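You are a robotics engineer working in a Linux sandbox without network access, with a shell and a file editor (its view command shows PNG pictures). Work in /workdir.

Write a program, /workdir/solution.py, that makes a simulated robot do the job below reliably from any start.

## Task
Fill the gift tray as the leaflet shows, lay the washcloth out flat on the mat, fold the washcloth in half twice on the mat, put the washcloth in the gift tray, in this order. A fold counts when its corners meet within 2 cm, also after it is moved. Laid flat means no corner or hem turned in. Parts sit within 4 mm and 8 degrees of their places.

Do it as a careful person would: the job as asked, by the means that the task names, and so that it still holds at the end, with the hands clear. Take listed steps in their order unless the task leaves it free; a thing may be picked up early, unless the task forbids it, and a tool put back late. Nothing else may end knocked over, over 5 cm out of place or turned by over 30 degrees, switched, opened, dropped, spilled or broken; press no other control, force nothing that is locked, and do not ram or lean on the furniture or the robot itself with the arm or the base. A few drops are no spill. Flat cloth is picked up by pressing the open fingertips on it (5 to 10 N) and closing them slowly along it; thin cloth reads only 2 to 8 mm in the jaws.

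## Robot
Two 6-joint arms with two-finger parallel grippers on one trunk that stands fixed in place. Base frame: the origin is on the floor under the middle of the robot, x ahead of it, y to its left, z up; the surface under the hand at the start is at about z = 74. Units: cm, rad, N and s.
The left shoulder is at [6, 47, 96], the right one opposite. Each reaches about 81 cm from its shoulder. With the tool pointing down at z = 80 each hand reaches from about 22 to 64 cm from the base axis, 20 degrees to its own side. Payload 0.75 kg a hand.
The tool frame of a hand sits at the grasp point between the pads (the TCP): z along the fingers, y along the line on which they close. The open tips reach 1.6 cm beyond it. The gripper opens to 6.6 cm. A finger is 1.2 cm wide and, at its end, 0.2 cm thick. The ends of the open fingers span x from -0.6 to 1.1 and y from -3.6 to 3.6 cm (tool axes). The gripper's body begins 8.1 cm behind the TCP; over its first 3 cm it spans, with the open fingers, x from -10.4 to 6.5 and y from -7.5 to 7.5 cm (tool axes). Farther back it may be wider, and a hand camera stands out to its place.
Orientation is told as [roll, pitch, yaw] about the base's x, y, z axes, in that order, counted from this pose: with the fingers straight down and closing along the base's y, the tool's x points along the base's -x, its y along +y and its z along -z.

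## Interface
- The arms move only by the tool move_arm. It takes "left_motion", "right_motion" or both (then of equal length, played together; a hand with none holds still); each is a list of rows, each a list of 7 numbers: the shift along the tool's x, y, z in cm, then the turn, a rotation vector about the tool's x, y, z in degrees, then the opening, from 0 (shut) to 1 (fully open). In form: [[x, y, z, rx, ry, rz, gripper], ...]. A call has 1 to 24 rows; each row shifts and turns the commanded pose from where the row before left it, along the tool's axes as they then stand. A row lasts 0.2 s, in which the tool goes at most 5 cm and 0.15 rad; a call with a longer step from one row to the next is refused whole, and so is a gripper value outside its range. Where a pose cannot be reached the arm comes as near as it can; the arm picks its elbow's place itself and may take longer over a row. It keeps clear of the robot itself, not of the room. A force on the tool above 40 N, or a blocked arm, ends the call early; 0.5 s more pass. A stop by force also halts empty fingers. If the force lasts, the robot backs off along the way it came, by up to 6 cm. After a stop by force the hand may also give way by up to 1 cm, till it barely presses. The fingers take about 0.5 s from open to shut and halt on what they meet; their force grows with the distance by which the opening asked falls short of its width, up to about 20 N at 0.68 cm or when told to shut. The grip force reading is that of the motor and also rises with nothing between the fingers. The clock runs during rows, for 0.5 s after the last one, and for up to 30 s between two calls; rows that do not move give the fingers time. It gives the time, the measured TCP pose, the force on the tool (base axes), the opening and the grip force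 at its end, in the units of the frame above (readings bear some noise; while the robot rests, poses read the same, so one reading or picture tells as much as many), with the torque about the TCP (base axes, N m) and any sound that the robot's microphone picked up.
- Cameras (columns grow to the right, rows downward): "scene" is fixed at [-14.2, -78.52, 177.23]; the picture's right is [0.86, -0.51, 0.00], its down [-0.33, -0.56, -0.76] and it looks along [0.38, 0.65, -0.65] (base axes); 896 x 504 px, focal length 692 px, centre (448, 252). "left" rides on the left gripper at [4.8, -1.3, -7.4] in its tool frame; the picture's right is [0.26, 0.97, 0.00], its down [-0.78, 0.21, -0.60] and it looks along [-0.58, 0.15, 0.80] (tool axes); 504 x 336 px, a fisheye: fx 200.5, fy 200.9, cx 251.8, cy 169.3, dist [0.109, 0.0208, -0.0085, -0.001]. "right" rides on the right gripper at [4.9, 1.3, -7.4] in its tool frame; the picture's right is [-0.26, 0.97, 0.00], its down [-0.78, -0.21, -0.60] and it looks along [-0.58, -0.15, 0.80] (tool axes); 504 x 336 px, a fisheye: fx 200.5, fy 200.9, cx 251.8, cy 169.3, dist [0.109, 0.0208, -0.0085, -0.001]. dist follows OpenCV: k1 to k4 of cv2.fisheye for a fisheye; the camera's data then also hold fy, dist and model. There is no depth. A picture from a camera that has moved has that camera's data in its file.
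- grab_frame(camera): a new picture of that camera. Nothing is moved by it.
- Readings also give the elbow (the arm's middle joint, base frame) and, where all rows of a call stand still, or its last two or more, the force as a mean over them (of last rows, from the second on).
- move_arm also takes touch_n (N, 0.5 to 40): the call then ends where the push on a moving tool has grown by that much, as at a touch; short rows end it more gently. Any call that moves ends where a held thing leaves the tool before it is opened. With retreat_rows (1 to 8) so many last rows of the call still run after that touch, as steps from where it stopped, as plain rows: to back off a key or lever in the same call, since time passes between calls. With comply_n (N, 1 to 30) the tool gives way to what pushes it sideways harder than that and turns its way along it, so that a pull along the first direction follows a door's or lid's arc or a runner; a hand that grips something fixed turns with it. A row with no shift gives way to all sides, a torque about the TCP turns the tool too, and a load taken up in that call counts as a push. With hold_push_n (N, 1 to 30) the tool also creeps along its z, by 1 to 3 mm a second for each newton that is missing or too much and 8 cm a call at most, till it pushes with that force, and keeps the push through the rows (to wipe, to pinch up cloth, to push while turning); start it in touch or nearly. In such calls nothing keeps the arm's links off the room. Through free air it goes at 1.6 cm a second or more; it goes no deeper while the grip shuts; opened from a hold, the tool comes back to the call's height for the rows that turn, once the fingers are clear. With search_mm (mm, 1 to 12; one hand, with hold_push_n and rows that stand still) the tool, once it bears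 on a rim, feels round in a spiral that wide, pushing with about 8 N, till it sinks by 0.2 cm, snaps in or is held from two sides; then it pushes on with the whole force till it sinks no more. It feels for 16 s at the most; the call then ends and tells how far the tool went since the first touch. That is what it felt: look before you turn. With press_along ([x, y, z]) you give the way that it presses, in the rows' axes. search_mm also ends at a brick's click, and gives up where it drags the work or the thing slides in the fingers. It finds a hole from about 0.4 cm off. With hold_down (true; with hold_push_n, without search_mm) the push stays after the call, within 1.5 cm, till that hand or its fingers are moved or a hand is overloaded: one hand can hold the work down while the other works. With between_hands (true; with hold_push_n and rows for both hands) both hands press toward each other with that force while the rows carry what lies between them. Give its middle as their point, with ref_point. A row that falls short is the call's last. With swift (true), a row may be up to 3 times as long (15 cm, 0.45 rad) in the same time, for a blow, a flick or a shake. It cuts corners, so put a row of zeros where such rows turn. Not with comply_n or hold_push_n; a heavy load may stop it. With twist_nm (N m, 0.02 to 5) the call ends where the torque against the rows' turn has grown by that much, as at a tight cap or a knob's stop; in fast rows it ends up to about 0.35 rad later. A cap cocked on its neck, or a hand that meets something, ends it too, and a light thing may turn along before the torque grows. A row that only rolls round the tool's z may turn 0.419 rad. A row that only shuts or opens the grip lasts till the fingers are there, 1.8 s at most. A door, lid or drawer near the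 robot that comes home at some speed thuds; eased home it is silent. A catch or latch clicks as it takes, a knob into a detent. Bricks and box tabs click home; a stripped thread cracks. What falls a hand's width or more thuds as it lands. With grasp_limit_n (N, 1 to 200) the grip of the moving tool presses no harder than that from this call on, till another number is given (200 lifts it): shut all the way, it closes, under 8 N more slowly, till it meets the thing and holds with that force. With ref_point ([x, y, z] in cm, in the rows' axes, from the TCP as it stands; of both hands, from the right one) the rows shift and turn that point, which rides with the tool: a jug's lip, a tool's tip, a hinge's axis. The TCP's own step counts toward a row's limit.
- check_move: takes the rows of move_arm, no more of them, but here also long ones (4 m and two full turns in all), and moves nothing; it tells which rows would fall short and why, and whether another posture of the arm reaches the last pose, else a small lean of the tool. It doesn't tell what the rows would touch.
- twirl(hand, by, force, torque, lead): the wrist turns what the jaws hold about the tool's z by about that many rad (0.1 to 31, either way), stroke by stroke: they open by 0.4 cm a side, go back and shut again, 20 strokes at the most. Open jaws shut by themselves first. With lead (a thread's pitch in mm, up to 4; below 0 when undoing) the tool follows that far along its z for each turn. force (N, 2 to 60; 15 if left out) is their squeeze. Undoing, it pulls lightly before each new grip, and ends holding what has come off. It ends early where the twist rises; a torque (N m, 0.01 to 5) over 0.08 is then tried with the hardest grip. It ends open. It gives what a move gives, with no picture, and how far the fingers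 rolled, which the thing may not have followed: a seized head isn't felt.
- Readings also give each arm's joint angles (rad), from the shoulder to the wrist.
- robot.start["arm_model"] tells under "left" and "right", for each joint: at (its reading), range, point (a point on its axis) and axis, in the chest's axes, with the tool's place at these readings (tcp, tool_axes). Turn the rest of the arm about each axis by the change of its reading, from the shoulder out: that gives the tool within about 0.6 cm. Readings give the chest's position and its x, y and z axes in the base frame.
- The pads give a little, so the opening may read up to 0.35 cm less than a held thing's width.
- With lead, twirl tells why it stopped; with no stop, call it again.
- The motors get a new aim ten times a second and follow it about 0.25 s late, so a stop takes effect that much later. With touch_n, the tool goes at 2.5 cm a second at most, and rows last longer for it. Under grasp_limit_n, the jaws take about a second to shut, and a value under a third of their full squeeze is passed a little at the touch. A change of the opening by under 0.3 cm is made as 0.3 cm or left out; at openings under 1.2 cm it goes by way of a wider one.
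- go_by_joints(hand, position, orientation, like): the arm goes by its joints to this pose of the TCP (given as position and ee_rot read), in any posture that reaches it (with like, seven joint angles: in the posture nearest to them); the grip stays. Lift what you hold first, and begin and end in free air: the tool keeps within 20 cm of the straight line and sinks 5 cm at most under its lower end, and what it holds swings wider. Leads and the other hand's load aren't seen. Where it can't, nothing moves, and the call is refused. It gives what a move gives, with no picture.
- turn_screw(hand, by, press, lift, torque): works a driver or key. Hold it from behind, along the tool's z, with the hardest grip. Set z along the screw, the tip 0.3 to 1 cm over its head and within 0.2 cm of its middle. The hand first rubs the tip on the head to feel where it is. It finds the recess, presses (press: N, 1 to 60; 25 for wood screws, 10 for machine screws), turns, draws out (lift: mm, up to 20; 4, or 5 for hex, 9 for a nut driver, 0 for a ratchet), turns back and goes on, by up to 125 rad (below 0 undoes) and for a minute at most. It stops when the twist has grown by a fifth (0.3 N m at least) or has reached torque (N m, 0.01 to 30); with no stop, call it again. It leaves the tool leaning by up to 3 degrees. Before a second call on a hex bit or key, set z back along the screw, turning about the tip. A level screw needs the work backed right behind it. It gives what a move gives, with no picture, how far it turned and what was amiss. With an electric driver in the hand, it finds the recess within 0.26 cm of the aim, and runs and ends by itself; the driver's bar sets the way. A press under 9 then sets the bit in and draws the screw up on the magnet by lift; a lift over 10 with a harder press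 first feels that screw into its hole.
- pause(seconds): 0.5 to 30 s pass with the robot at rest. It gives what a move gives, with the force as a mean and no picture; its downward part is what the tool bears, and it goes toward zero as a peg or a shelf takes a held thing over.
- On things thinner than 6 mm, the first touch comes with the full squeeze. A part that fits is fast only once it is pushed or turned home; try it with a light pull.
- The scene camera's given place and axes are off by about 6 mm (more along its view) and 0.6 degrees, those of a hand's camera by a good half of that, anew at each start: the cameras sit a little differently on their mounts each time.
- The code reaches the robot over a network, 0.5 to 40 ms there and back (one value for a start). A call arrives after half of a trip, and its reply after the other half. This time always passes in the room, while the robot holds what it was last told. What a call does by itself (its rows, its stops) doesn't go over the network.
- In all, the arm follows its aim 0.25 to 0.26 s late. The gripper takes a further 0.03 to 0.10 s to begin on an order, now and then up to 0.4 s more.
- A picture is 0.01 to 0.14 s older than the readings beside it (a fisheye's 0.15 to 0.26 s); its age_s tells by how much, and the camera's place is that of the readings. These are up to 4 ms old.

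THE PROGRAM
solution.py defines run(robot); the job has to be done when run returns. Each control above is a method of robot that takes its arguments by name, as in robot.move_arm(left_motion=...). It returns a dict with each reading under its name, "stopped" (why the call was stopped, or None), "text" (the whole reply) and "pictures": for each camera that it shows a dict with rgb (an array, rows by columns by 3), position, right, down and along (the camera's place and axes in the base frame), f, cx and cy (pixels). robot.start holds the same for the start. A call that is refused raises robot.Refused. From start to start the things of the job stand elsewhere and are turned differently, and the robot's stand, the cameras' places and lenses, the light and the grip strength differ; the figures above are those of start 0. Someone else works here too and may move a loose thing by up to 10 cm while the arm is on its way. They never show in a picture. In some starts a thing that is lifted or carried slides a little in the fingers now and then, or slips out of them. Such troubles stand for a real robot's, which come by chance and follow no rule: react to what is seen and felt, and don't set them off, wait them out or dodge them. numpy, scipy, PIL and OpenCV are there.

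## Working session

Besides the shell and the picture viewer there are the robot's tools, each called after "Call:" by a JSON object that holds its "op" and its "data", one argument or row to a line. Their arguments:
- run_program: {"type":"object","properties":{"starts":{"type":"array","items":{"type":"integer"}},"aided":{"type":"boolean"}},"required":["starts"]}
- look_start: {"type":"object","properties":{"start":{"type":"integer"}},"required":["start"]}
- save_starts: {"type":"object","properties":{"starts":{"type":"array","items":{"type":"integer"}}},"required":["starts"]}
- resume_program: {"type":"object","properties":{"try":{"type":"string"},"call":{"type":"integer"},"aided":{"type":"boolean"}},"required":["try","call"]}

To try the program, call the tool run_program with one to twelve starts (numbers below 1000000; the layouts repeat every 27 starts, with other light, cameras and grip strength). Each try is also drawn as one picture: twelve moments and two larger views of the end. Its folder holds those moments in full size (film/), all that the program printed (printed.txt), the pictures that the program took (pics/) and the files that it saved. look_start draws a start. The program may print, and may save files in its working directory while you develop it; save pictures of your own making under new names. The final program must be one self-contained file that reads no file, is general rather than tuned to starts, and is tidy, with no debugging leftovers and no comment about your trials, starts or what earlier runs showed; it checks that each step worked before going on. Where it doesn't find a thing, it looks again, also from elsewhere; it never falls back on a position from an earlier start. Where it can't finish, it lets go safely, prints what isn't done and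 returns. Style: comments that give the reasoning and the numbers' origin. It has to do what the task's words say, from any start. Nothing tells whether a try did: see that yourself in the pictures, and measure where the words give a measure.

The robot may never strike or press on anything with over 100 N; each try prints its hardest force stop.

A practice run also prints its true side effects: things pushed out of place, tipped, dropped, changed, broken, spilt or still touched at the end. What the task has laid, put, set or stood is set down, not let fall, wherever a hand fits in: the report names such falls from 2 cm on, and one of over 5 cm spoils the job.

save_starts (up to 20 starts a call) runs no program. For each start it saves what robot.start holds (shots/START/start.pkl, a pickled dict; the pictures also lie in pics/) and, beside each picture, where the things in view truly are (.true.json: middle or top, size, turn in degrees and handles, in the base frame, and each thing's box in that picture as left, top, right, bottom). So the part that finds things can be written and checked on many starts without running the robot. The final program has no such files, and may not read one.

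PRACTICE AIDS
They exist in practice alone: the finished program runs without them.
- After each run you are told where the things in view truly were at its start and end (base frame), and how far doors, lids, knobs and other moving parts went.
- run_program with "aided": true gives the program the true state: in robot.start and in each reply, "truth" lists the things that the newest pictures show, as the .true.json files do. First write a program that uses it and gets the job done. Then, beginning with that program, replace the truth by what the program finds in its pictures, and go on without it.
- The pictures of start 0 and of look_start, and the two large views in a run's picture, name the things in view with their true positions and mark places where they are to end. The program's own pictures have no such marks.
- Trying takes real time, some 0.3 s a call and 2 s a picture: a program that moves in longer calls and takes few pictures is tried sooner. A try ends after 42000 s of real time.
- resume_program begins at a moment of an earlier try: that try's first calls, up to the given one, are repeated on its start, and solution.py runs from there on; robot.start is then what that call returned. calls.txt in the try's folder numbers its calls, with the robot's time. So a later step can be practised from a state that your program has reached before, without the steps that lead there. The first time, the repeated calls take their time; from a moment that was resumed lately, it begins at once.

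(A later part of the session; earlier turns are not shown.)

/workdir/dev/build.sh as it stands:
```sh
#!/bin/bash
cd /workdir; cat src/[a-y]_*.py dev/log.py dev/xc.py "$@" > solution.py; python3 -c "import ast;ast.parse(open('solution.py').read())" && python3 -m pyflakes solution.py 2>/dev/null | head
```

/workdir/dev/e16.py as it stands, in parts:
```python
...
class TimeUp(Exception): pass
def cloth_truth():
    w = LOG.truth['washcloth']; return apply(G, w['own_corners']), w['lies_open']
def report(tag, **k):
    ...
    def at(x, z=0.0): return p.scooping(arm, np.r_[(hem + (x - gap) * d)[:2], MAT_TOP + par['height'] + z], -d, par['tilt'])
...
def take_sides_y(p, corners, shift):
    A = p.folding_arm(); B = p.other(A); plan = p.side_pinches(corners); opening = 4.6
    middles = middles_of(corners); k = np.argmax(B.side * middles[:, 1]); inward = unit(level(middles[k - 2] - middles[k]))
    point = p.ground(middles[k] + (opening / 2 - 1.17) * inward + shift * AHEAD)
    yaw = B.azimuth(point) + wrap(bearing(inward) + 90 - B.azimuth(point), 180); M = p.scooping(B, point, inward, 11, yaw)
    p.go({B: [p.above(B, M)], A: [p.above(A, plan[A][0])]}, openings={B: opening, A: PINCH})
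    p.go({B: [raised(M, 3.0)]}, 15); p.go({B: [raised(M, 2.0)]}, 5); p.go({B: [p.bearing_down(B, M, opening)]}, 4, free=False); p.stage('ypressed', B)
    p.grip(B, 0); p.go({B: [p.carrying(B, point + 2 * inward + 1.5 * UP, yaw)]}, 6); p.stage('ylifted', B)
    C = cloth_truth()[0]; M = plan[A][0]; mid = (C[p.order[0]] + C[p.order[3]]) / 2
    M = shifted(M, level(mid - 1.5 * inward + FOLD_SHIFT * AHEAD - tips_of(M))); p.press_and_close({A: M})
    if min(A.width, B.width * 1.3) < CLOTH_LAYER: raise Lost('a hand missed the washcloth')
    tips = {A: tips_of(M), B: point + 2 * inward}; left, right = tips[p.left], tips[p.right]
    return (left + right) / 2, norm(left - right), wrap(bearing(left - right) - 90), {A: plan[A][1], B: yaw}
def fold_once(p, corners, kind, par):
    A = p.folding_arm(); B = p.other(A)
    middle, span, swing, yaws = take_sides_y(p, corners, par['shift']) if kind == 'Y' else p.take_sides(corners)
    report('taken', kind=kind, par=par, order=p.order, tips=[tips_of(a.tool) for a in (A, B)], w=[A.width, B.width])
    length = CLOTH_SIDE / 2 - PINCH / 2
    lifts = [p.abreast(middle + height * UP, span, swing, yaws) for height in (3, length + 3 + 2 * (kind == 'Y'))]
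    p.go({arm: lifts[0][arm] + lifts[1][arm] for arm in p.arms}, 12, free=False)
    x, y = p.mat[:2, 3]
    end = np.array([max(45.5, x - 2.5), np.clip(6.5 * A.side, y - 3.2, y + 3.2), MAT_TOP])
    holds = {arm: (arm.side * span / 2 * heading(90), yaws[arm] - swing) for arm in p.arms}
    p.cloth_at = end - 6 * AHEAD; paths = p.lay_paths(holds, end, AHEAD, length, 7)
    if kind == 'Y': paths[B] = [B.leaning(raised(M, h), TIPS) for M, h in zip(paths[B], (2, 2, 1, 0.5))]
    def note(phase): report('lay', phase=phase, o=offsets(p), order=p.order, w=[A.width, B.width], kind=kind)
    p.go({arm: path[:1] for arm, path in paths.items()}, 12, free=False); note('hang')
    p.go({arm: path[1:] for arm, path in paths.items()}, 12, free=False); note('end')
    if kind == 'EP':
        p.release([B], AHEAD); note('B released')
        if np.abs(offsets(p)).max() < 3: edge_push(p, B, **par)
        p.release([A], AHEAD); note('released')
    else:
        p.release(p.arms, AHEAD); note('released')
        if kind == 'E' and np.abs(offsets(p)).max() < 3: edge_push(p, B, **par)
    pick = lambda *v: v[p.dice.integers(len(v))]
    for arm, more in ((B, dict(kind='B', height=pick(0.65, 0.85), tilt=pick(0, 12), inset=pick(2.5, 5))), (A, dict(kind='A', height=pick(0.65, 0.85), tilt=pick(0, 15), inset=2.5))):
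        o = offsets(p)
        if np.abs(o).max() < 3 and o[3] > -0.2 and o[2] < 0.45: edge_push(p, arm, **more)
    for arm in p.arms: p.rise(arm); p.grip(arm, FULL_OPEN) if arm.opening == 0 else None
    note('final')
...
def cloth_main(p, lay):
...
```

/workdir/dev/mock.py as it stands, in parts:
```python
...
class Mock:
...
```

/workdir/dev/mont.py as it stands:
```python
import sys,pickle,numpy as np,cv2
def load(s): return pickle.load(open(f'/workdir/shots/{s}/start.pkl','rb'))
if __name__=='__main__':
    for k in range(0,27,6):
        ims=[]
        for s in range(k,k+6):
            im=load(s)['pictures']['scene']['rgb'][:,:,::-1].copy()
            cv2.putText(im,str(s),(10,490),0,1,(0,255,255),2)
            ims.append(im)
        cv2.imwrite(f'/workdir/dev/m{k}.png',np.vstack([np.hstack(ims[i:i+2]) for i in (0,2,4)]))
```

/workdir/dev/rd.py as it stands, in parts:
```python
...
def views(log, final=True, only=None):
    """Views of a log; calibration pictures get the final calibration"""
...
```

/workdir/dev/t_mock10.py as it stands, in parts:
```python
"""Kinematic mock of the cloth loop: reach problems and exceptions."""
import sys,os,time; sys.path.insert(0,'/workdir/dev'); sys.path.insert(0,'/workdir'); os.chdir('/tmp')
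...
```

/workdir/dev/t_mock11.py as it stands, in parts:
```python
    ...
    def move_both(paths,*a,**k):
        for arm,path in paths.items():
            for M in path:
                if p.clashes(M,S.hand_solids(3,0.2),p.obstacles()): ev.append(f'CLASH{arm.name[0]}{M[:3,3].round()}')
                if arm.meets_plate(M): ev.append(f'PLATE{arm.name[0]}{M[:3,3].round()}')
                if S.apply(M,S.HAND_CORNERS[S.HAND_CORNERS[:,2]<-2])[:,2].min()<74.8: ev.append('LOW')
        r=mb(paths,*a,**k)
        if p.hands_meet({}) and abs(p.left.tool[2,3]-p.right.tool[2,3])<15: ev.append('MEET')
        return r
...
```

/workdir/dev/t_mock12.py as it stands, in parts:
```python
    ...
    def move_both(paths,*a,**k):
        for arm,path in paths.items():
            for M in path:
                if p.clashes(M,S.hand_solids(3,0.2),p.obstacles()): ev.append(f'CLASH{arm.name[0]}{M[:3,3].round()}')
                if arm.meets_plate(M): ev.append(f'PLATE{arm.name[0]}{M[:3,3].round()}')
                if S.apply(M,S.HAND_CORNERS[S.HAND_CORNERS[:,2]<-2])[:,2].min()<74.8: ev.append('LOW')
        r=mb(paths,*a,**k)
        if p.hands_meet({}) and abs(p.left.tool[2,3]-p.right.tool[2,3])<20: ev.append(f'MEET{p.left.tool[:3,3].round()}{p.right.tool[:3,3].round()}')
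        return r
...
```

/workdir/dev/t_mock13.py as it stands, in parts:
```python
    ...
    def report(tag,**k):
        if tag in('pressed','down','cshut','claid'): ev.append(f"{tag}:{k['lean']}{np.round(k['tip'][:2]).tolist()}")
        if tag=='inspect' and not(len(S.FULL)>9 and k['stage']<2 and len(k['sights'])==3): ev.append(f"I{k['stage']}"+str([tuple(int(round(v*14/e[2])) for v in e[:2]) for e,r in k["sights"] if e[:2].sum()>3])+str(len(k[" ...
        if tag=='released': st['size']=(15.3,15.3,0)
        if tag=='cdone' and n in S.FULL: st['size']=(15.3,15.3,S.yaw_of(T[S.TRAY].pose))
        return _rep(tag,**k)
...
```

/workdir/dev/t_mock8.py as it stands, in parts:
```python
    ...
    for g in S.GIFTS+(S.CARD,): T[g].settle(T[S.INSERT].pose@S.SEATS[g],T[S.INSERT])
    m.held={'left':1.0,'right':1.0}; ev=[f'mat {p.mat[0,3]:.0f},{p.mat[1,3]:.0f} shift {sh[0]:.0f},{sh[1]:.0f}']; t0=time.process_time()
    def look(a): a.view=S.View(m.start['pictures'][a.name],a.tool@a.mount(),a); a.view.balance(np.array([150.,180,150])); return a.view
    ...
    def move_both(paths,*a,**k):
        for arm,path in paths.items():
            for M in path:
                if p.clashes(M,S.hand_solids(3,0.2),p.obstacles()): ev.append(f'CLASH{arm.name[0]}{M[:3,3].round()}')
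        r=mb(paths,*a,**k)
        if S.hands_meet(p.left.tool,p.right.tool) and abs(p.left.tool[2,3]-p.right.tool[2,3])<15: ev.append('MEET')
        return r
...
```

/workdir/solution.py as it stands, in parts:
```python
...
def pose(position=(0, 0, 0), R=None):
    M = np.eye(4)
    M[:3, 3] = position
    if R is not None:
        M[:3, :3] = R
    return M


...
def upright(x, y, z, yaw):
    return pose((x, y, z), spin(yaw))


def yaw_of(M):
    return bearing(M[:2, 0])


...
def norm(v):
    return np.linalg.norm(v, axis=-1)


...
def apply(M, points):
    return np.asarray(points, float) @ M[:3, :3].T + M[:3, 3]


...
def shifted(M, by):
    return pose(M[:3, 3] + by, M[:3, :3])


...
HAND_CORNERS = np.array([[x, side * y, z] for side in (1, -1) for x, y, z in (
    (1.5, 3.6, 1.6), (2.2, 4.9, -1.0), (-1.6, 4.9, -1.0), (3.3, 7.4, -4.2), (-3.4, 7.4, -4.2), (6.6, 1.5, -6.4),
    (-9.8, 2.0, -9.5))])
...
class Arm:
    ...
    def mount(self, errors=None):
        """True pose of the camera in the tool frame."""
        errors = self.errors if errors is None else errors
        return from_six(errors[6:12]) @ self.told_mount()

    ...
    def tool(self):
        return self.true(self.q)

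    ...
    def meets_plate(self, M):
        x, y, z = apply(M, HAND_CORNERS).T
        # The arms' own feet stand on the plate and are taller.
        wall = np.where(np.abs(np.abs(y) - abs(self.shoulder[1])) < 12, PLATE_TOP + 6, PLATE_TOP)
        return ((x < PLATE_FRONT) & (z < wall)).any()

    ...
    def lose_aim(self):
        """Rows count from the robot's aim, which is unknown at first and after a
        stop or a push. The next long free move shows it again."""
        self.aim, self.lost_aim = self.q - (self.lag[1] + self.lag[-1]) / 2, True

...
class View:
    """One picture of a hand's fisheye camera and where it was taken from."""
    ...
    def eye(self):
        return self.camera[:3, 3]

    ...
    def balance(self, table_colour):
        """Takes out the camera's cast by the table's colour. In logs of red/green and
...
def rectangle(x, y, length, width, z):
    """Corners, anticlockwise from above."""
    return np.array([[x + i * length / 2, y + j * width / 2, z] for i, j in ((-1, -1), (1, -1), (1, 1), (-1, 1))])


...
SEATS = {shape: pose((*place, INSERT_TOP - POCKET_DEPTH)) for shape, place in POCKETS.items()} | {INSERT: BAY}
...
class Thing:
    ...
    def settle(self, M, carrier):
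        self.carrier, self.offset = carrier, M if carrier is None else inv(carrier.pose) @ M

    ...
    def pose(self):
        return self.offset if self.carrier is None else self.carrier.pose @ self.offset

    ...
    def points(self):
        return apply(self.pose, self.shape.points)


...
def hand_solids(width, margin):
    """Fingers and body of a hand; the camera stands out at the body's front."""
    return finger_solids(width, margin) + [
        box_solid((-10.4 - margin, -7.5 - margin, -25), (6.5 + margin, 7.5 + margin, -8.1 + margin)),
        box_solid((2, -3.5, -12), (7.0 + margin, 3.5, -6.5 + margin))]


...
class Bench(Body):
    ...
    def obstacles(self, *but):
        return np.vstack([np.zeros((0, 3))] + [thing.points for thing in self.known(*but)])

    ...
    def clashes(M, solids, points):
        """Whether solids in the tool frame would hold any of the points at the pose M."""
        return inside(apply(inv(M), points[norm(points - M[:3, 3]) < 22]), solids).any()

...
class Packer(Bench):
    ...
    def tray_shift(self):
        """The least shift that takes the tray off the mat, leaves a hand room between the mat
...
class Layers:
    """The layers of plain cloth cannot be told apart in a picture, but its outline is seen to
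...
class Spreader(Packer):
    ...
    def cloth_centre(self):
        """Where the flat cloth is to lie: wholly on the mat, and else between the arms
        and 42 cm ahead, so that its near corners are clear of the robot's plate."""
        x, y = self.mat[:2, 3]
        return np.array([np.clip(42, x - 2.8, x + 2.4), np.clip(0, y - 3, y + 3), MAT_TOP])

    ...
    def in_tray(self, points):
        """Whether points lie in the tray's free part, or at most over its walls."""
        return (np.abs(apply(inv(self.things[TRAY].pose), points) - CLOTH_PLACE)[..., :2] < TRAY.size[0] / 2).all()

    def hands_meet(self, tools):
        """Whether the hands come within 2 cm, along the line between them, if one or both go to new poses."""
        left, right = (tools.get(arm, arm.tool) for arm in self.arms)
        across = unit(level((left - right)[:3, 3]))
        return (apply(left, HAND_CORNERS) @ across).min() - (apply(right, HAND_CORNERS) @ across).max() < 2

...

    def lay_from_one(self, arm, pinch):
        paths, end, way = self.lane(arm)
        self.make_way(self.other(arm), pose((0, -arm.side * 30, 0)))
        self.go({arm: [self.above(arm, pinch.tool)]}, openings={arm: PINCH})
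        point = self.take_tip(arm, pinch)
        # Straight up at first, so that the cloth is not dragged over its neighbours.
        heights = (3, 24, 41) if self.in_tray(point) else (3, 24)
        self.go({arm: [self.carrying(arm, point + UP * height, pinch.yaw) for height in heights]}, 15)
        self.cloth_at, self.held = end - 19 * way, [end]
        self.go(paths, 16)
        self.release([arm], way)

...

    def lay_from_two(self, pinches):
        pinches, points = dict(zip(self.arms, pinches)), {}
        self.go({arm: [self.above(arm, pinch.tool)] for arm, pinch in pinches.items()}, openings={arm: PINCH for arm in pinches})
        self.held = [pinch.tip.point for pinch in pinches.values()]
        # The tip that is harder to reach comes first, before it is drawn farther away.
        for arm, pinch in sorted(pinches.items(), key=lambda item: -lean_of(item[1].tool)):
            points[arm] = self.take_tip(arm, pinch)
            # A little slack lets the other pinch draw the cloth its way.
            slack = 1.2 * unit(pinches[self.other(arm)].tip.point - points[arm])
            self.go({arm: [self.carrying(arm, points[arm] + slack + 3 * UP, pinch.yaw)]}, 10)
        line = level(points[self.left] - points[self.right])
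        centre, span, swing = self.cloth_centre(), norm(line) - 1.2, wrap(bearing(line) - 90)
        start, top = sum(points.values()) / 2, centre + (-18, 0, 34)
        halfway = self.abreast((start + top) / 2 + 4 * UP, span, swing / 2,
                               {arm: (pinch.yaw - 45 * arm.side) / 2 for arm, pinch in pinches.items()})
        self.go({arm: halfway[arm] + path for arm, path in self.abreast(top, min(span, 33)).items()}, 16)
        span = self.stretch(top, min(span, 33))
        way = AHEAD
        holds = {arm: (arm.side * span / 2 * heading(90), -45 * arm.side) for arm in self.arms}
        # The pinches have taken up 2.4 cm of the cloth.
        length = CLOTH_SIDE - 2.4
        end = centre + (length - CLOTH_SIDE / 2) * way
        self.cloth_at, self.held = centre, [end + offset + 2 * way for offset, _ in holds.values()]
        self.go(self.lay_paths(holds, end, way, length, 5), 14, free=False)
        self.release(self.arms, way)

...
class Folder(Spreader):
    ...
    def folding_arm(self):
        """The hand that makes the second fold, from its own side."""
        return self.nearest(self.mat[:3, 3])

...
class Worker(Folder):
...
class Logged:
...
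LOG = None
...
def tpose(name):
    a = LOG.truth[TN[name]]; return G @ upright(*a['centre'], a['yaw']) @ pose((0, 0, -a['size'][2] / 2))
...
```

```bash
cd /workdir; cat src/f_tray.py; cat dev/mock.py
```

```text
# ---------------------------------------------------------------------------
# Filling the tray
# ---------------------------------------------------------------------------

GIFTS = (SOAP, CANDLE, BOTTLE, BALM)
CLOTH_PLACE = np.array([0.0, -3.3, TRAY_FLOOR])   # the middle of the tray's free part


class Packer(Bench):
    """Steps 1 to 5 of the leaflet."""

    def take_stock(self, views):
        """Finds all the rigid things, and the room that the cloth takes."""
        views = self.survey() + views
        low, high = self.area()
        tray, rest, card = (self.things[shape] for shape in (TRAY, REST, CARD))
        for shape in (TRAY, INSERT) + GIFTS:
            if not self.spot(self.things[shape], views, (low, high)):
                # From afar a bright picture may wash a gift out against the tray's floor.
                self.find(self.things[shape], apply(tray.pose, [(0, -5, 0), (0, 5, 0)]) if shape in GIFTS else ())
        # The tray looks the same from both ends, but the gifts leave the insert's bay free.
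        if np.mean([apply(inv(tray.pose), self.things[shape].middle)[1] for shape in GIFTS]) > 0:
            places = {shape: self.things[shape].pose for shape in GIFTS}
            tray.settle(tray.pose @ upright(0, 0, 0, 180), None)
            for shape, place in places.items():
                self.things[shape].settle(place, self.things[shape].carrier)
        for shape in GIFTS:
            self.face(self.things[shape], yaw_of(tray.pose))
        # The rest is of the tray's wood, so it is sought beside the tray.
        if not self.spot(rest, views, ((low[0], tray.points[:, 1].max() + 2), high)):
            self.find(rest)
        # The card stands 0.8 cm above the rest's foot, with its print (its -y) to the front.
        self.face(rest, -90)
        card.settle(rest.pose @ pose((0, 0, 0.8)), rest)
        self.cloth_points = cloth_hull(views, (low, high))

    @staticmethod
    def face(thing, yaw):
        """Of the turns of a standing thing that look alike, takes the nearest to a yaw."""
        if thing.pose[2, 2] > 0.9:
            change = yaw - yaw_of(thing.pose)
            turn = change - (wrap(change, thing.shape.period) if thing.shape.period else 0)
            thing.settle(thing.pose @ upright(0, 0, 0, turn), thing.carrier)

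    def tray_shift(self):
        """The least shift that takes the tray off the mat, leaves a hand room between the mat
        and the gifts, and brings all that is to be done in the tray within easy reach, but
        takes it no nearer to the leaflet behind the mat."""
        tray, arm = self.things[TRAY].pose, self.right
        outline = apply(tray, TRAY.edges(None)[::3, :3])
        work = apply(tray, [(-8.3, 10.2, 0), (8.3, 10.2, 0), (-5, -8, 0), (5, -8, 0)])

        def depth_behind_mat(points):
            return points[np.abs(points[:, 1] - self.mat[1, 3]) < 36, 0].max(initial=0)

        def off_mat(points):
            return np.abs(apply(inv(self.mat), points)[:, :2]).max(1).min() - MAT_HALF

        def cost(shift):
            reach = norm((work + shift - arm.shoulder)[:, :2])
            faults = [2.5 - off_mat(outline + shift), 9 - off_mat(work[:2] + shift),
                      28 - reach.min(), reach.max() - 55, 27 - (work + shift)[:, 0].min(),
                      depth_behind_mat(outline + shift) - max(56, depth_behind_mat(outline)),
                      *np.minimum(self.area()[0], outline.min(0)[:2]) - (outline + shift).min(0)[:2]]
            return norm(shift) + 10 * np.maximum(faults, 0).sum()

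        return min(level_grid((-14, -28), (12, 8), 1.0, 0.0).reshape(-1, 3), key=cost)

    def clear_mat(self):
        """Draws the tray aside by its wall, if it is in the way or out of reach."""
        tray, arm = self.things[TRAY], self.right
        shift = self.tray_shift()
        say("tray shift", shift)
        if norm(shift) < 1.5:
            return
        shift = shift + unit(shift)   # the arm trails, and the tray may turn a little
        points, way = self.obstacles(tray), tray.pose[:3, :3].T @ unit(shift)
        choices = []
        for *point, dx, dy, _ in polyline(rectangle(0, 0, 20.6, 27.0, TRAY_RIM - 1.2), 0.5):
            beside_stop = abs(point[1] - 6.9) < 2
            if beside_stop or min(10.3 - abs(point[0]), 13.5 - abs(point[1]), key=lambda gap: gap < 0.1) < 2:
                continue
            for flip in (90, 270):
                grip = Grip(np.array(point), bearing((dx, dy)) + flip, 0.6, 2.6)
                M = tray.pose @ grip.tool
                # Drawn along a line through its middle, the tray does not turn.
                cost = abs(np.cross(point, way)[2]) + 3 * (point @ way < 0) + abs(wrap(yaw_of(M) - 180)) / 200
                choices.append((cost, len(choices), grip, M))
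        for _, _, grip, M in sorted(choices):
            if arm.can(M, backed(M, 4), shifted(M, shift)) and not self.clashes(M, hand_solids(grip.opening, 0.3), points):
                break
        else:
            raise Trouble("the tray cannot be drawn off the mat")
        self.drag(arm, tray, grip, shift)
        if norm(self.tray_shift()) > 2.5:
            raise Lost("the tray is not yet clear of the mat")

    def drag(self, arm, thing, grip, shift, limit=200):
        """Draws a thing, with what it stands in, over the table."""
        target = self.close_on(arm, thing, grip, limit)
        self.move(arm, shifted(target, shift), speed=6, free=False)
        base = thing.carrier or thing
        base.settle(shifted(base.pose, (arm.tool - target)[:3, 3] * (1, 1, 0)), None)
        self.let_go(arm, thing, thing.carrier)
        self.find(base)

    def shoving(self, thing, place, way, gap):
        """The pose in which both fingertips are about to push a block across its length:
        in the insert's widest pocket, or else behind it. They lean so that the hand stays on
        the side away from the robot's plate."""
        wall = (*POCKETS[SOAP], 0) if thing.shape is INSERT else (0, 0, 0)
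        wall = apply(place, wall) + way * (1.15 if thing.shape is INSERT else -thing.shape.size[1] / 2)
        outward = way * np.sign(way[0])
        point = wall - way * (0.65 + gap) + UP * (thing.shape.size[2] - 0.9)
        return self.left.hand(point, bearing(outward), 20, bearing(-outward), TIPS)

    def shove(self, thing, goal):
        arm = self.left
        way = thing.pose[:3, 1] * np.sign(thing.pose[:3, 1] @ (goal - thing.pose)[:3, 3])
        self.travel(arm, raised(self.shoving(thing, thing.pose, way, 0.5), 4), 3.6)
        if not self.refit(thing, self.look(arm)):
            raise Lost(f"the {thing.name} is no longer where it was")
        way = thing.pose[:3, 1] * np.sign(thing.pose[:3, 1] @ way)
        start, end = self.shoving(thing, thing.pose, way, 0.5), shifted(thing.pose, (goal - thing.pose)[:3, 3] @ way * way)
        self.move(arm, raised(start, 1.6), speed=8)
        self.creep(arm, raised(start, 1.4), TIPS, 0.15, 2)
        # Fingers that land on the block's top draw it along by friction.
        self.move(arm, start, speed=2, free=False, touch_n=9)
        self.move(arm, raised(self.shoving(thing, end, way, -0.4), min(0.5, arm.tool[2, 3] - start[2, 3])), speed=5, free=False)
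        self.move(arm, shifted(arm.tool, -0.4 * way), shifted(arm.tool, 5 * UP - 0.4 * way), speed=10)
        thing.settle(end, None)
        self.find(thing)

    def free_at(self, thing, place, margin):
        """Whether a thing would stand there wholly on the table, with so much room round it."""
        points = np.vstack([self.obstacles(thing, *self.riders(thing)), self.cloth_points])
        own = apply(place, thing.shape.points[::7])
        return own[:, 0].min() > self.area()[0][0] and cdist(own[:, :2], points[:, :2]).min() > margin

    def meeting_place(self, arm, thing, stance, next_grip):
        """A free place between the arms where one of them can set a thing down in a
        stance, so that both this grip and the next are easy; None if there is none."""
        def stretch(spot):
            return max(norm(spot - side.shoulder[:2]) for side in self.arms) + 8 / (spot[0] - 26)

        found = []
        for x, y in sorted(itertools.product(range(30, 47, 4), range(-16, 9, 4)), key=stretch):
            for turn in (0, 30, -30, 60, -60, 90, -90, 120, -120, 150, -150, 180):
                place = upright(x, y, self.floor((x, y, 0)), yaw_of(thing.pose) + turn) @ stance
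                first = self.free_at(thing, place, 3.5) and self.best_grip(arm, thing, thing.pose, place)
                second = first and next_grip(place)
                if second:
                    found.append((first.cost + second.cost + abs(turn) / 300, len(found), place))
                    if found[-1][0] < 0.8:
                        return place
            if len(found) > 5:
                break
        return min(found)[2] if found else None

    def carry(self, arm, thing, goal):
        if thing.carrier is not arm:
            self.take(arm, thing, goal)
        self.set_down(arm, thing, goal)

    def within_reach(self, thing, place, outward):
        """Moves a place away from the robot till the left hand could grip a thing
        there from above, and a little more, since a pushed thing falls short."""
        grip = Grip(UP * GRIPS[thing.shape][0][0], 90, 0, 0).tool
        for step in np.arange(0, 12, 0.5):
            M = shifted(place, outward * (step - 0.8))
            if any(self.left.can(M @ upright(0, 0, 0, turn) @ grip) for turn in (0, 180)):
                break
        return shifted(place, outward * step)

    def off_plate(self, thing):
        """Gets the insert or the rest out from beside the plate, where no hand can close on it."""
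        arm, outward = self.left, thing.pose[:3, 1] * np.sign(thing.pose[0, 1])
        place = self.within_reach(thing, shifted(thing.pose, outward * 1.5), outward)
        if thing.shape is REST:
            # There is no room for the fingers behind it, but its card can be held. The grip is
            # gentle and low, or the rest would tip, and by the faces as soon as they are in reach.
            card, shift = self.things[CARD], (place - thing.pose)[:3, 3]
            options = [Grip(UP * 2.7, closing + flip, width, opening, tilt) for _, closing, width, opening in GRIPS[CARD]
                       for tilt in (0, 15, -15, 25, -25) for flip in (0, 180)]
            for grip in options:
                M = card.pose @ grip.tool
                if arm.can(shifted(M, -0.7 * outward), backed(M, 7), shifted(M, shift)):
                    return self.drag(arm, card, grip, shift, 8)
            raise Trouble("the card rest cannot be reached")
        grip = self.best_grip(arm, thing, place)
        in_the_way = self.clashes(self.shoving(thing, place, outward, 0), hand_solids(3.6, 1.5), self.obstacles(thing))
        if in_the_way or not (self.free_at(thing, place, 1.5) and grip and grip.cost < 2.5):
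            self.persist(self.things[REST], lambda: self.bring(CARD))
        if not self.best_grip(arm, thing, thing.pose):
            self.shove(thing, place)

    def stand_up(self, thing):
        """Stands a fallen gift up. The hand has to lean by 45 degrees before and after,
        so a gift that lies among other things is first laid down in the open."""
        def erect(place):
            middle = apply(place, thing.shape.middle)
            turn = rot(unit(np.cross(place[:3, 2], UP)) * np.arccos(place[2, 2]))
            return pose((*middle[:2], self.floor(middle)), turn @ place[:3, :3])

        def next_grip(place):
            return self.best_grip(self.right, thing, place, erect(place))

        if thing.carrier is not None or not next_grip(thing.pose):
            stance = max(thing.shape.stances, key=lambda M: abs(M[2, :3] @ thing.pose[2, :3]))
            if stance[2, :3] @ thing.pose[2, :3] < 0:   # it lies on the opposite side
                stance = stance @ upright(0, 0, 0, 180)
            arms = [arm for arm in (self.right, self.left) if self.best_grip(arm, thing, thing.pose)]
            place = self.meeting_place(arms[0], thing, stance, next_grip) if arms else None
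            if place is None:
                raise Lost(f"the fallen {thing.name} cannot be gripped")
            self.carry(arms[0], thing, place)
            self.find(thing)
        self.carry(self.right, thing, erect(thing.pose))
        self.find(thing)

    def bring(self, shape):
        """Passes a part on till the right hand can take it straight to its seat.
        The card cannot stand alone, so it comes in its rest."""
        thing, goal = self.things[shape], self.things[TRAY].pose @ BAY
        goal = goal if shape is INSERT else goal @ SEATS[shape]
        load = thing.carrier if thing.carrier is self.things[REST] else thing
        if shape in GIFTS and lean_of(thing.pose) > 60 and thing.carrier not in self.arms:
            self.stand_up(thing)

        def last_grip(place):
            return self.best_grip(self.right, thing, place @ inv(load.pose) @ thing.pose, goal)

        grip = thing.carrier is self.right or last_grip(load.pose)
        if grip is True or grip and grip.cost < 3.5:
            return
        if load.shape is REST and self.rest_home is None:
            self.rest_home = load.pose
        for _ in range(3 if load.shape in (INSERT, REST) and load.carrier is None else 0):
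            if load.pose[0, 3] < 33 and not any(self.best_grip(arm, load, load.pose) for arm in self.arms):
                self.off_plate(load)
        for arm in [load.carrier] if load.carrier in self.arms else self.arms:
            place = self.best_grip(arm, load, load.pose) and self.meeting_place(arm, load, np.eye(4), last_grip)
            if place is not None:
                return self.carry(arm, load, place)
        raise Lost(f"the {thing.name} cannot be brought within reach")

    def seated(self, shape, views):
        """Whether pictures show a part level, down in its seat and within 3 mm of its middle.
        The insert may have drawn the tray along; there is no other place within 1.2 cm
        where it could lie on the tray's floor."""
        thing, host = self.things[shape], self.things[TRAY if shape is INSERT else INSERT]
        seat = host.pose @ SEATS[shape]
        M, share, _ = max((fit_shape(shape, seat, views, self.known(thing), reach, (0.5, 0.5, 0.3, 0.03, 0.03, 0.1))
                           for reach in (5.0, 12.0)), key=lambda fit: fit[1])
        miss = to_six(inv(seat) @ M)
        say("seated", shape.name, miss * [1, 1, 1, 57, 57, 57], round(share, 2))
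        return (share > LEAST_SHARE.get(shape, 0.4) and norm(miss[:2]) < (1.2 if shape is INSERT else 0.3)
                and abs(miss[2]) < 0.45 and norm(miss[3:]) < np.radians(6))

    def pack(self, shape):
        """Takes a part with the right hand and puts it into its seat."""
        arm, thing, tray = self.right, self.things[shape], self.things[TRAY]
        host = tray if shape is INSERT else self.things[INSERT]
        for gift in (self.things[gift] for gift in GIFTS if shape is INSERT):
            # A gift that was knocked over may lie in the insert's bay.
            if lean_of(gift.pose) > 60 and gift.carrier is tray and apply(inv(tray.pose), gift.points)[:, 1].max() > 6.5:
                self.persist(gift, lambda: self.stand_up(gift))
        self.bring(shape)
        if thing.carrier is not arm:
            if shape is INSERT:
                self.find(tray)   # once it is held, the insert hides most of the tray
            self.origin = thing.pose
            self.take(arm, thing, host.pose @ SEATS[shape])
        depth, tries = (TRAY_RIM - TRAY_FLOOR, 1) if shape is INSERT else (POCKET_DEPTH, 8 if shape is CARD else 4)
        if not self.fit_in(arm, thing, host, SEATS[shape], depth, tries):
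            if shape is not CARD:   # the card cannot stand by itself
                self.set_down(arm, thing, self.origin)
            raise Lost(f"the {thing.name} would not go into the {host.name}")
        # From above, a leaning part looks much like an upright one, so it is seen from the side too.
        views = [self.look(arm)]
        for side in (-8, 8):
            aside = arm.leaning(shifted(arm.tool, side * host.pose[:3, 1] + 2 * UP))
            if len(views) < 2 and arm.can(aside):
                self.travel(arm, aside)
                views.append(self.look(arm))
        for again in (False, True):
            if again:
                views = self.views_of(arm, thing.middle, 22)
            if host is not tray and views:
                self.refit(host, views[0])
            thing.seated = bool(views) and self.seated(shape, views)
            if thing.seated:
                self.refit(self.things[INSERT], views[0])
                return
        raise Lost(f"the {thing.name} is not in its seat")

    def return_rest(self):
        """Puts the rest back where it stood; the last bit toward the plate it is pushed."""
        rest, home = self.things[REST], self.rest_home
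        if home is not None and norm((rest.pose - home)[:2, 3]) > 6.5:
            outward = home[:3, 1] * np.sign(home[0, 1])
            self.carry(self.left, rest, self.within_reach(rest, home, outward))
        if home is not None and norm((rest.pose - home)[:2, 3]) > 2.5:
            self.shove(rest, home)

    def fill_tray(self):
        things = self.things
        self.rest_home = self.origin = None
        self.persist(things[TRAY], self.clear_mat)
        for shape in (INSERT, CARD) + GIFTS:
            self.persist(things[shape], lambda: self.pack(shape))
        self.persist(things[REST], self.return_rest)
"""Kinematics-only stand-in for the robot: catches exceptions and reach problems offline."""
import sys; sys.path.insert(0,'/workdir/dev')
import numpy as np
from mont import load; from truth import truth
from scipy.spatial.transform import Rotation as Rot
class Mock:
    class Refused(Exception): pass
    def __init__(s,S,n):
        s.S=S; s.start=dict(load(n%27)); t=truth(n); s.tr=[dict(a,name=k.replace('_goal','')) for k,a in t.items()]; s.start['truth']=s.tr
        s.arms={h:S.Arm(h,s.start) for h in ('left','right')}; s.cmd={h:a.nominal(a.q) for h,a in s.arms.items()}; s.t=0; s.w={h:6.6 for h in s.arms}; s.hook=None; s.held={}
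    def reply(s):
        r=dict(stopped=None,text='',time=s.t,truth=s.tr,pictures={})
        for h,a in s.arms.items():
            M=a.nominal(a.q); r[h+'_position']=M[:3,3].tolist(); r[h+'_ee_rot']=Rot.from_matrix(M[:3,:3]@s.S.DOWN_AXES).as_euler('xyz').tolist()
            r[h+'_joint angles']=np.insert(a.q,2,0).tolist(); r[h+'_contact_force']=[0,0,0]; r[h+'_gripper_width']=max(s.w[h],s.held.get(h,0.4)); r[h+'_gripper_force']=10
        return r
    def move_arm(s,left_motion=None,right_motion=None,**k):
        for h,rows in (('left',left_motion),('right',right_motion)):
            if rows is None: continue
            assert 1<=len(rows)<=24; a=s.arms[h]; n=len(rows)
            for r in rows:
                assert np.linalg.norm(r[:3])<=5 and np.linalg.norm(np.radians(r[3:6]))<=0.15 or np.allclose(r[3:5],0),r
                s.cmd[h]=s.cmd[h]@s.S.from_six(np.r_[r[:3],np.radians(r[3:6])]); a.q=a.invert(s.cmd[h],a.q); s.w[h]=r[6]*6.6
                e=np.linalg.norm(s.S.to_six(s.S.inv(a.nominal(a.q))@s.cmd[h]))
                if e>0.1 or (a.q<a.range[:,0]).any() or (a.q>a.range[:,1]).any() or abs(a.q[3])>1.5 or a.q[4]<0.12: print('   !!',h,s.cmd[h][:3,3].round(),'e',round(e,2),a.q.round(2))
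        s.t+=0.2*n+0.5; return s.reply()
    def pause(s,seconds): s.t+=seconds+0.5; return s.reply()
    def grab_frame(s,camera):
        if s.hook: s.hook(s)
        return dict(stopped=None,text='',truth=s.tr,pictures={})
```

```bash
cd /workdir; ls -la dev/e16.py; tail -5 dev/e16.py; ls runs | tail -12
cat > dev/t_mock16.py <<'EOF'
"""Kinematic mock of the cloth loop: reach problems and exceptions."""
import sys,os,time; sys.path.insert(0,'/workdir/dev'); sys.path.insert(0,'/workdir'); os.chdir('/tmp')
import solution as S, numpy as np, traceback, cv2
from mock import Mock
Real=S.Outline
class Fake(Real):
    def __init__(s,poly):
        P=np.c_[poly,np.full(len(poly),74.45)]; P=np.r_[P,P[:1]]; L=np.r_[0,np.cumsum(S.norm(np.diff(P,axis=0)))]; m=np.arange(0,L[-1],S.CELL)
        s.points=S.gaussian_filter1d(np.array([np.interp(m,L,a) for a in P.T]).T,1.2,axis=0,mode='wrap'); s.real=np.ones(len(m),bool); s.middle=s.points.mean(0); s.area=cv2.contourArea(np.float32(poly))
def rect(c,a,b,yaw=0): return S.apply(S.upright(c[0],c[1],74.45,yaw),S.rectangle(0,0,a,b,0))
_rep=S.report; FO=S.fold_once
args=sys.argv[1:]
if args[:1]==['all']: args=args[1:]
S.Layers.sift=lambda s:None
for n in [int(a) for a in args] or S.ORDER:
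    m=Mock(S,n); S.LOG=S.Logged(m); S.G=np.eye(4); p=S.Worker(S.LOG); p.mat=S.upright(*S.LOG.truth['mat']['top'],0); S.LIMIT=640
    for a in p.arms: a.lag={1:np.zeros(6),-1:np.zeros(6)}; a.lose_aim()
    T=p.things; T[S.TRAY].settle(S.tpose('tray'),None); 'card rest' in S.LOG.truth and T[S.REST].settle(S.tpose('card rest'),None)
    sh=p.tray_shift(); T[S.TRAY].settle(S.shifted(T[S.TRAY].pose,sh),None); T[S.INSERT].settle(S.tpose('insert'),None)
    T[S.INSERT].settle(T[S.TRAY].pose@S.BAY,T[S.TRAY])
    for g in S.GIFTS+(S.CARD,): T[g].settle(T[S.INSERT].pose@S.SEATS[g],T[S.INSERT])
    m.held={'left':1.0,'right':1.0}; ev=[f'mat {p.mat[0,3]:.0f},{p.mat[1,3]:.0f}']; t0=time.process_time()
    def look(a): a.view=S.View(m.start['pictures'][a.name],a.tool@a.mount(),a); a.view.balance(np.array([150.,180,150])); return a.view
    p.look=look; p.still_there=lambda *a:True
    p.find=lambda *a,**k:None; ts=p.tray_stayed; p.tray_stayed=lambda v:(ts(v),True)[1]; S.audit=lambda *a:None
    st=dict(size=(29.7,29.7,9),at=None,C=np.zeros((4,3)))
    def poly():
        a,b,y=st['size']; return rect(p.cloth_at if st['at'] is None else st['at'],a,b,y)
    def outline(views,area,*a):
        o=Fake(poly()[:,:2])
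        if len(views)==1 and a: o.real=(views[0].at(views[0].clear,o.points)>0.99)
        return o
    S.Outline=outline
    def truth():
        P=poly(); a,b,_=st['size']; side=p.folding_arm().side
        if a<20<b: C=np.zeros((4,3)); N,F=(P[np.argmax(P[:,:2]@(-1,s))] for s in(side,-side)); C[p.order]=[N+(.9,0,0),F+(.9,0,0),F,N]; return C,0.5
        if b<20: return p.open_corners[0].point+np.random.normal(0,0.3,(4,3)) if p.open_corners else P,0.25
        return P,1.0
    S.cloth_truth=truth
    S.LOG.truth['washcloth']=dict(corners=[[0,0,0]]*4,centre=[0,0,0]); m.tr[:]=[a for a in m.tr if a['name']!='washcloth']
    def report(tag,**k):
        if tag in('pressed','down','cshut','claid','ypressed'): ev.append(f"{tag}:{k['lean']}{np.round(k['tip'][:2]).tolist()}")
        if tag=='trim' and k['phase']=='down': ev.append(k['par']['kind']+str(k['par'].get('tilt',0))+':'+str(round(np.degrees(np.arctan2(k['tool'][0,2],-k['tool'][2,2]))))+str(np.round(k['tip']).tolist()))
        if tag=='lay' and k['phase']=='hang': st['size']=(15.3,29.8,0); st['at']=None
        if tag=='released': st['size']=(15.3,15.3,0)
        if tag=='cdone' and p.in_tray(p.cloth_at): st['size']=(15.3,15.3,S.yaw_of(T[S.TRAY].pose))
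        return _rep(tag,**k)
    S.report=report
    sp=p.span; p.span=lambda:min(sp(),26.6); mb=p.move_both
    def move_both(paths,*a,**k):
        for arm,path in paths.items():
            for M in path:
                if p.clashes(M,S.hand_solids(3,0.1),p.obstacles()): ev.append(f'CLASH{arm.name[0]}{M[:3,3].round()}')
                if arm.meets_plate(M): ev.append(f'PLATE{arm.name[0]}{M[:3,3].round()}')
                if S.apply(M,S.HAND_CORNERS[S.HAND_CORNERS[:,2]<-2])[:,2].min()<74.8: ev.append('LOW')
        r=mb(paths,*a,**k)
        if p.hands_meet({}) and abs(p.left.tool[2,3]-p.right.tool[2,3])<20: ev.append(f'MEET{p.left.tool[:3,3].round()}{p.right.tool[:3,3].round()}')
        return r
    p.move_both=move_both
    def after(name,size):
        f=getattr(p,name)
        def g(*a,**k):
            st['at']=poly().mean(0); r=f(*a,**k); st['size']=size or st['size']; st['at']=None; ev.append(name.split('_')[-1]); return r
        setattr(p,name,g)
    fo=FO
    def fold_once(*a):
        st['at']=poly().mean(0); ev.append('\n   '+a[2]); fo(*a); st['size']=(15.3,29.8,0); st['at']=None; ev.append('once')
    S.fold_once=fold_once; after('slide',(29.7,29.7,1)); after('lay_from_one',(14,33,60)); after('lay_from_two',(29.7,29.7,1))
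    p.cloth_at=p.cloth_centre()+(1.5,0,0); st['size']=(29.7,29.7,1)
    try: S.cloth_main(p,n)
    except S.TimeUp: pass
    except Exception: ev.append(traceback.format_exc()[-700:])
    print(n,' '.join(ev).replace('.0',''),'t',round(m.t),'cpu',round(time.process_time()-t0),[e[1]['text'] for e in S.LOG.log if e[0]=='note' and e[1].get('text','')[:4] in('LOST','cann','shor','CHOS')],flush=True)
EOF
dev/build.sh dev/e16.py; (timeout 500 python3 dev/t_mock16.py 1 9 10 13 16 > /tmp/m1.txt 2>&1 &  timeout 500 python3 dev/t_mock16.py 19 22 25 26 > /tmp/m2.txt 2>&1; wait); cut -c1-900 /tmp/m1.txt /tmp/m2.txt
```

```text
-rw-r--r-- 1 agent agent 9234 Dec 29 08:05 dev/e16.py
        for arm in p.arms: p.rise(arm); p.grip(arm, FULL_OPEN)
    p.cloth_at = p.cloth_points.mean(0); p.cloth_points = np.zeros((0, 3))
    try: cloth_main(p, lay)
    except TimeUp: pass
run = logged(main)
025_start310
025_start314
025_start316
026_start325
026_start332
026_start334
026_start337
026_start338
026_start341
026_start343
026_start348
026_start349
1 mat 44,-6 
   E B0:0[30, 6, 74] B12:-12[30, 3, 75] A0:0[34, -23, 75] once pressed:11[37, -20] down:10[37, 5] cshut:26[34, 5] claid:25[42, -39] one two 
   Y ypressed:11[41, 11] B12:-12[30, 3, 75] A0:0[34, -23, 75] once pressed:11[37, -20] down:10[37, 5] cshut:26[34, 5] claid:25[42, -39] one two 
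   E B30:-30[29, 6, 74] B0:0[30, 6, 75] A0:0[34, -23, 75] once pressed:11[37, -20] down:10[37, 5] cshut:26[34, 5] claid:25[34, 5] one two 
   E B0:0[30, 6, 74] B12:-12[30, 3, 75] A0:0[34, -23, 75] once pressed:11[37, -20] down:10[37, 5] cshut:26[34, 5] claid:25[42, -39] t 630 cpu 15 []
9 mat 39,-11 slide 
   E B0:0[30, 5, 75] B12:-12[30, 2, 75] A0:0[34, -25, 75] once pressed:11[37, -22] down:6[37, 4] cshut:26[34, 3] claid:25[34, 3] one two 
   EP B15:-15[29, 5, 74] B12:-12[30, 2, 75] A15:0[34, -25, 75] once pressed:11[37, -22] down:6[37, 4] cshut:26[34, 3] claid:25[45, -45] one two 
   Y ypressed:11[40, 6] B12:-12[30, 2, 75] A15:0[34, -25, 75] once pressed:11[37, -22] down:6[37, 4] cshut:26[34, 3] claid:25[34, 3] one two 
   E B0:0[30, 5, 75] B0:0[30, 5, 75] A0:0[34, -25, 75] once pressed:11[37, -22] down:6[37, 4] cshut:26[34, 3] claid:25[45, -45] t 621 cpu 15 []
10 mat 39,-6 slide 
   E B15:-15[29, 6, 75] B12:-12[30, 6, 75] A15:0[34, -24, 75] once pressed:11[37, -20] down:10[37, 5] cshut:26[34, 5] claid:25[34, 5] one two 
   Y ypressed:11[39, 11] B12:-12[30, 6, 75] A15:0[34, -24, 75] once pressed:11[37, -20] down:10[37, 5] cshut:26[34, 5] claid:25[46, -55] one two 
   E B0:0[30, 3, 75] B0:0[30, 6, 75] A0:0[34, -23, 75] once pressed:11[37, -20] down:10[37, 5] cshut:26[34, 5] claid:25[34, 5] one two 
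   E B15:-15[29, 6, 75] B0:0[30, 6, 75] A15:0[34, -24, 75] once pressed:11[37, -20] down:10[37, 5] cshut:26[34, 5] claid:25[46, -55] t 629 cpu 15 []
13 mat 44,4 
   E B30:-30[29, -6, 74] B12:-12[30, -3, 75] A0:0[34, 23, 75] once pressed:11[37, 20] down:10[37, -5] cshut:26[34, -5] claid:25[51, -38] one two 
   EP B0:0[30, -6, 75] B12:-12[30, -6, 75] A0:0[34, 23, 75] once pressed:11[37, 20] down:10[37, -5] cshut:26[34, -5] claid:25[51, -38] one two 
   Y ypressed:11[42, -13] B12:-12[30, -3, 75] A15:0[34, 24, 75] once pressed:11[37, 20] down:10[37, -5] cshut:26[34, -5] claid:25[34, -5] one two 
   E B30:-30[29, -6, 74] B12:-12[30, -3, 75] A15:0[34, 24, 75] once pressed:11[37, 20] down:10[37, -5] cshut:26[34, -5] claid:25[51, -38] t 643 cpu 14 []
16 mat 44,-6 
   Y ypressed:11[42, 11] B12:-12[30, 3, 75] A15:0[34, -24, 75] once pressed:11[37, -20] down:10[37, 5] cshut:26[34, 5] claid:25[34, 5] one two 
   E B0:0[30, 3, 74] B12:-12[30, 6, 75] A15:0[34, -24, 75] once pressed:11[37, -20] down:10[37, 5] cshut:26[34, 5] claid:25[41, -39] one two 
   E B15:-15[29, 6, 75] B0:0[30, 6, 75] A0:0[34, -23, 75] once pressed:11[37, -20] down:10[37, 5] cshut:26[34, 5] claid:25[34, 5] one two 
   Y ypressed:11[40, 11] B12:-12[30, 6, 75] A15:0[34, -24, 75] once pressed:11[37, -20] down:10[37, 5] cshut:26[34, 5] claid:25[41, -39] t 601 cpu 12 []
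19 mat 39,-21 slide 
   EP B0:1[30, -5, 75] B0:1[30, -5, 75] A0:0[34, -35, 75] once pressed:11[37, -32] down:0[37, -6] cshut:26[34, -7] claid:25[34, -7] one two 
   Y ypressed:15[41, -4] B12:-10[30, -5, 75] A0:0[34, -35, 75] once pressed:11[37, -32] down:0[37, -6] cshut:26[34, -7] claid:25[43, -49] one two 
   E B15:-10[29, -8, 74] B12:-7[30, -8, 75] A0:0[34, -35, 75] once pressed:11[37, -32] down:0[37, -6] cshut:26[34, -7] claid:25[34, -7] one two 
   EP B0:1[30, -5, 75] B12:-10[30, -5, 75] A15:0[34, -35, 75] once pressed:11[37, -32] down:0[37, -6] cshut:26[34, -7] claid:25[43, -49] t 633 cpu 15 []
22 mat 39,-11 slide 
   E B15:-15[29, 5, 75] B0:0[30, 2, 75] A15:0[34, -25, 75] once pressed:11[37, -22] down:6[37, 4] cshut:26[34, 3] claid:25[43, -41] one two 
   E B30:-30[29, 2, 75] B0:0[30, 2, 75] A0:0[34, -25, 75] once pressed:11[37, -22] down:6[37, 4] cshut:26[34, 3] claid:25[43, -41] one two 
   Y ypressed:11[39, 6] B12:-12[30, 5, 75] A0:0[34, -25, 75] once pressed:11[37, -22] down:6[37, 4] cshut:26[34, 3] claid:25[34, 3] one two 
   E B15:-15[29, 5, 75] B0:0[30, 5, 75] A15:0[34, -25, 75] once pressed:11[37, -22] down:6[37, 4] cshut:26[34, 3] claid:25[43, -41] t 643 cpu 15 []
25 mat 39,-11 slide 
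   E B15:-15[29, 2, 74] B0:0[30, 2, 75] A0:0[34, -25, 75] once pressed:11[37, -22] down:6[37, 4] cshut:26[34, 3] claid:25[34, 3] one two 
   E B0:0[30, 2, 75] B12:-12[30, 5, 75] A0:0[34, -25, 75] once pressed:11[37, -22] down:6[37, 4] cshut:26[34, 3] claid:25[41, -43] CLASHr[ 42. -42.  76.] one two 
   Y ypressed:11[40, 6] B0:0[30, 5, 75] A15:0[34, -25, 75] once pressed:11[37, -22] down:6[37, 4] cshut:26[34, 3] claid:25[34, 3] one two 
   E B15:-15[29, 2, 74] B12:-12[30, 5, 75] A0:0[34, -25, 75] once pressed:11[37, -22] down:6[37, 4] cshut:26[34, 3] claid:25[41, -43] t 618 cpu 14 []
26 mat 44,-6 
   Y ypressed:11[43, 11] B0:0[30, 3, 75] A0:0[34, -23, 75] once pressed:11[37, -20] down:10[37, 5] cshut:26[34, 5] claid:25[34, 5] one two 
   EP B30:-30[29, 6, 74] B0:0[30, 3, 75] A15:0[34, -24, 75] once pressed:11[37, -20] down:10[37, 5] cshut:26[34, 5] claid:25[51, -46] one two 
   E B0:0[30, 6, 75] B12:-12[30, 3, 75] A15:0[34, -24, 75] once pressed:11[37, -20] down:10[37, 5] cshut:26[34, 5] claid:25[34, 5] one two 
   Y ypressed:11[41, 11] B12:-12[30, 3, 75] A0:0[34, -23, 75] once pressed:11[37, -20] down:10[37, 5] cshut:26[34, 5] claid:25[51, -46] t 609 cpu 13 []
```

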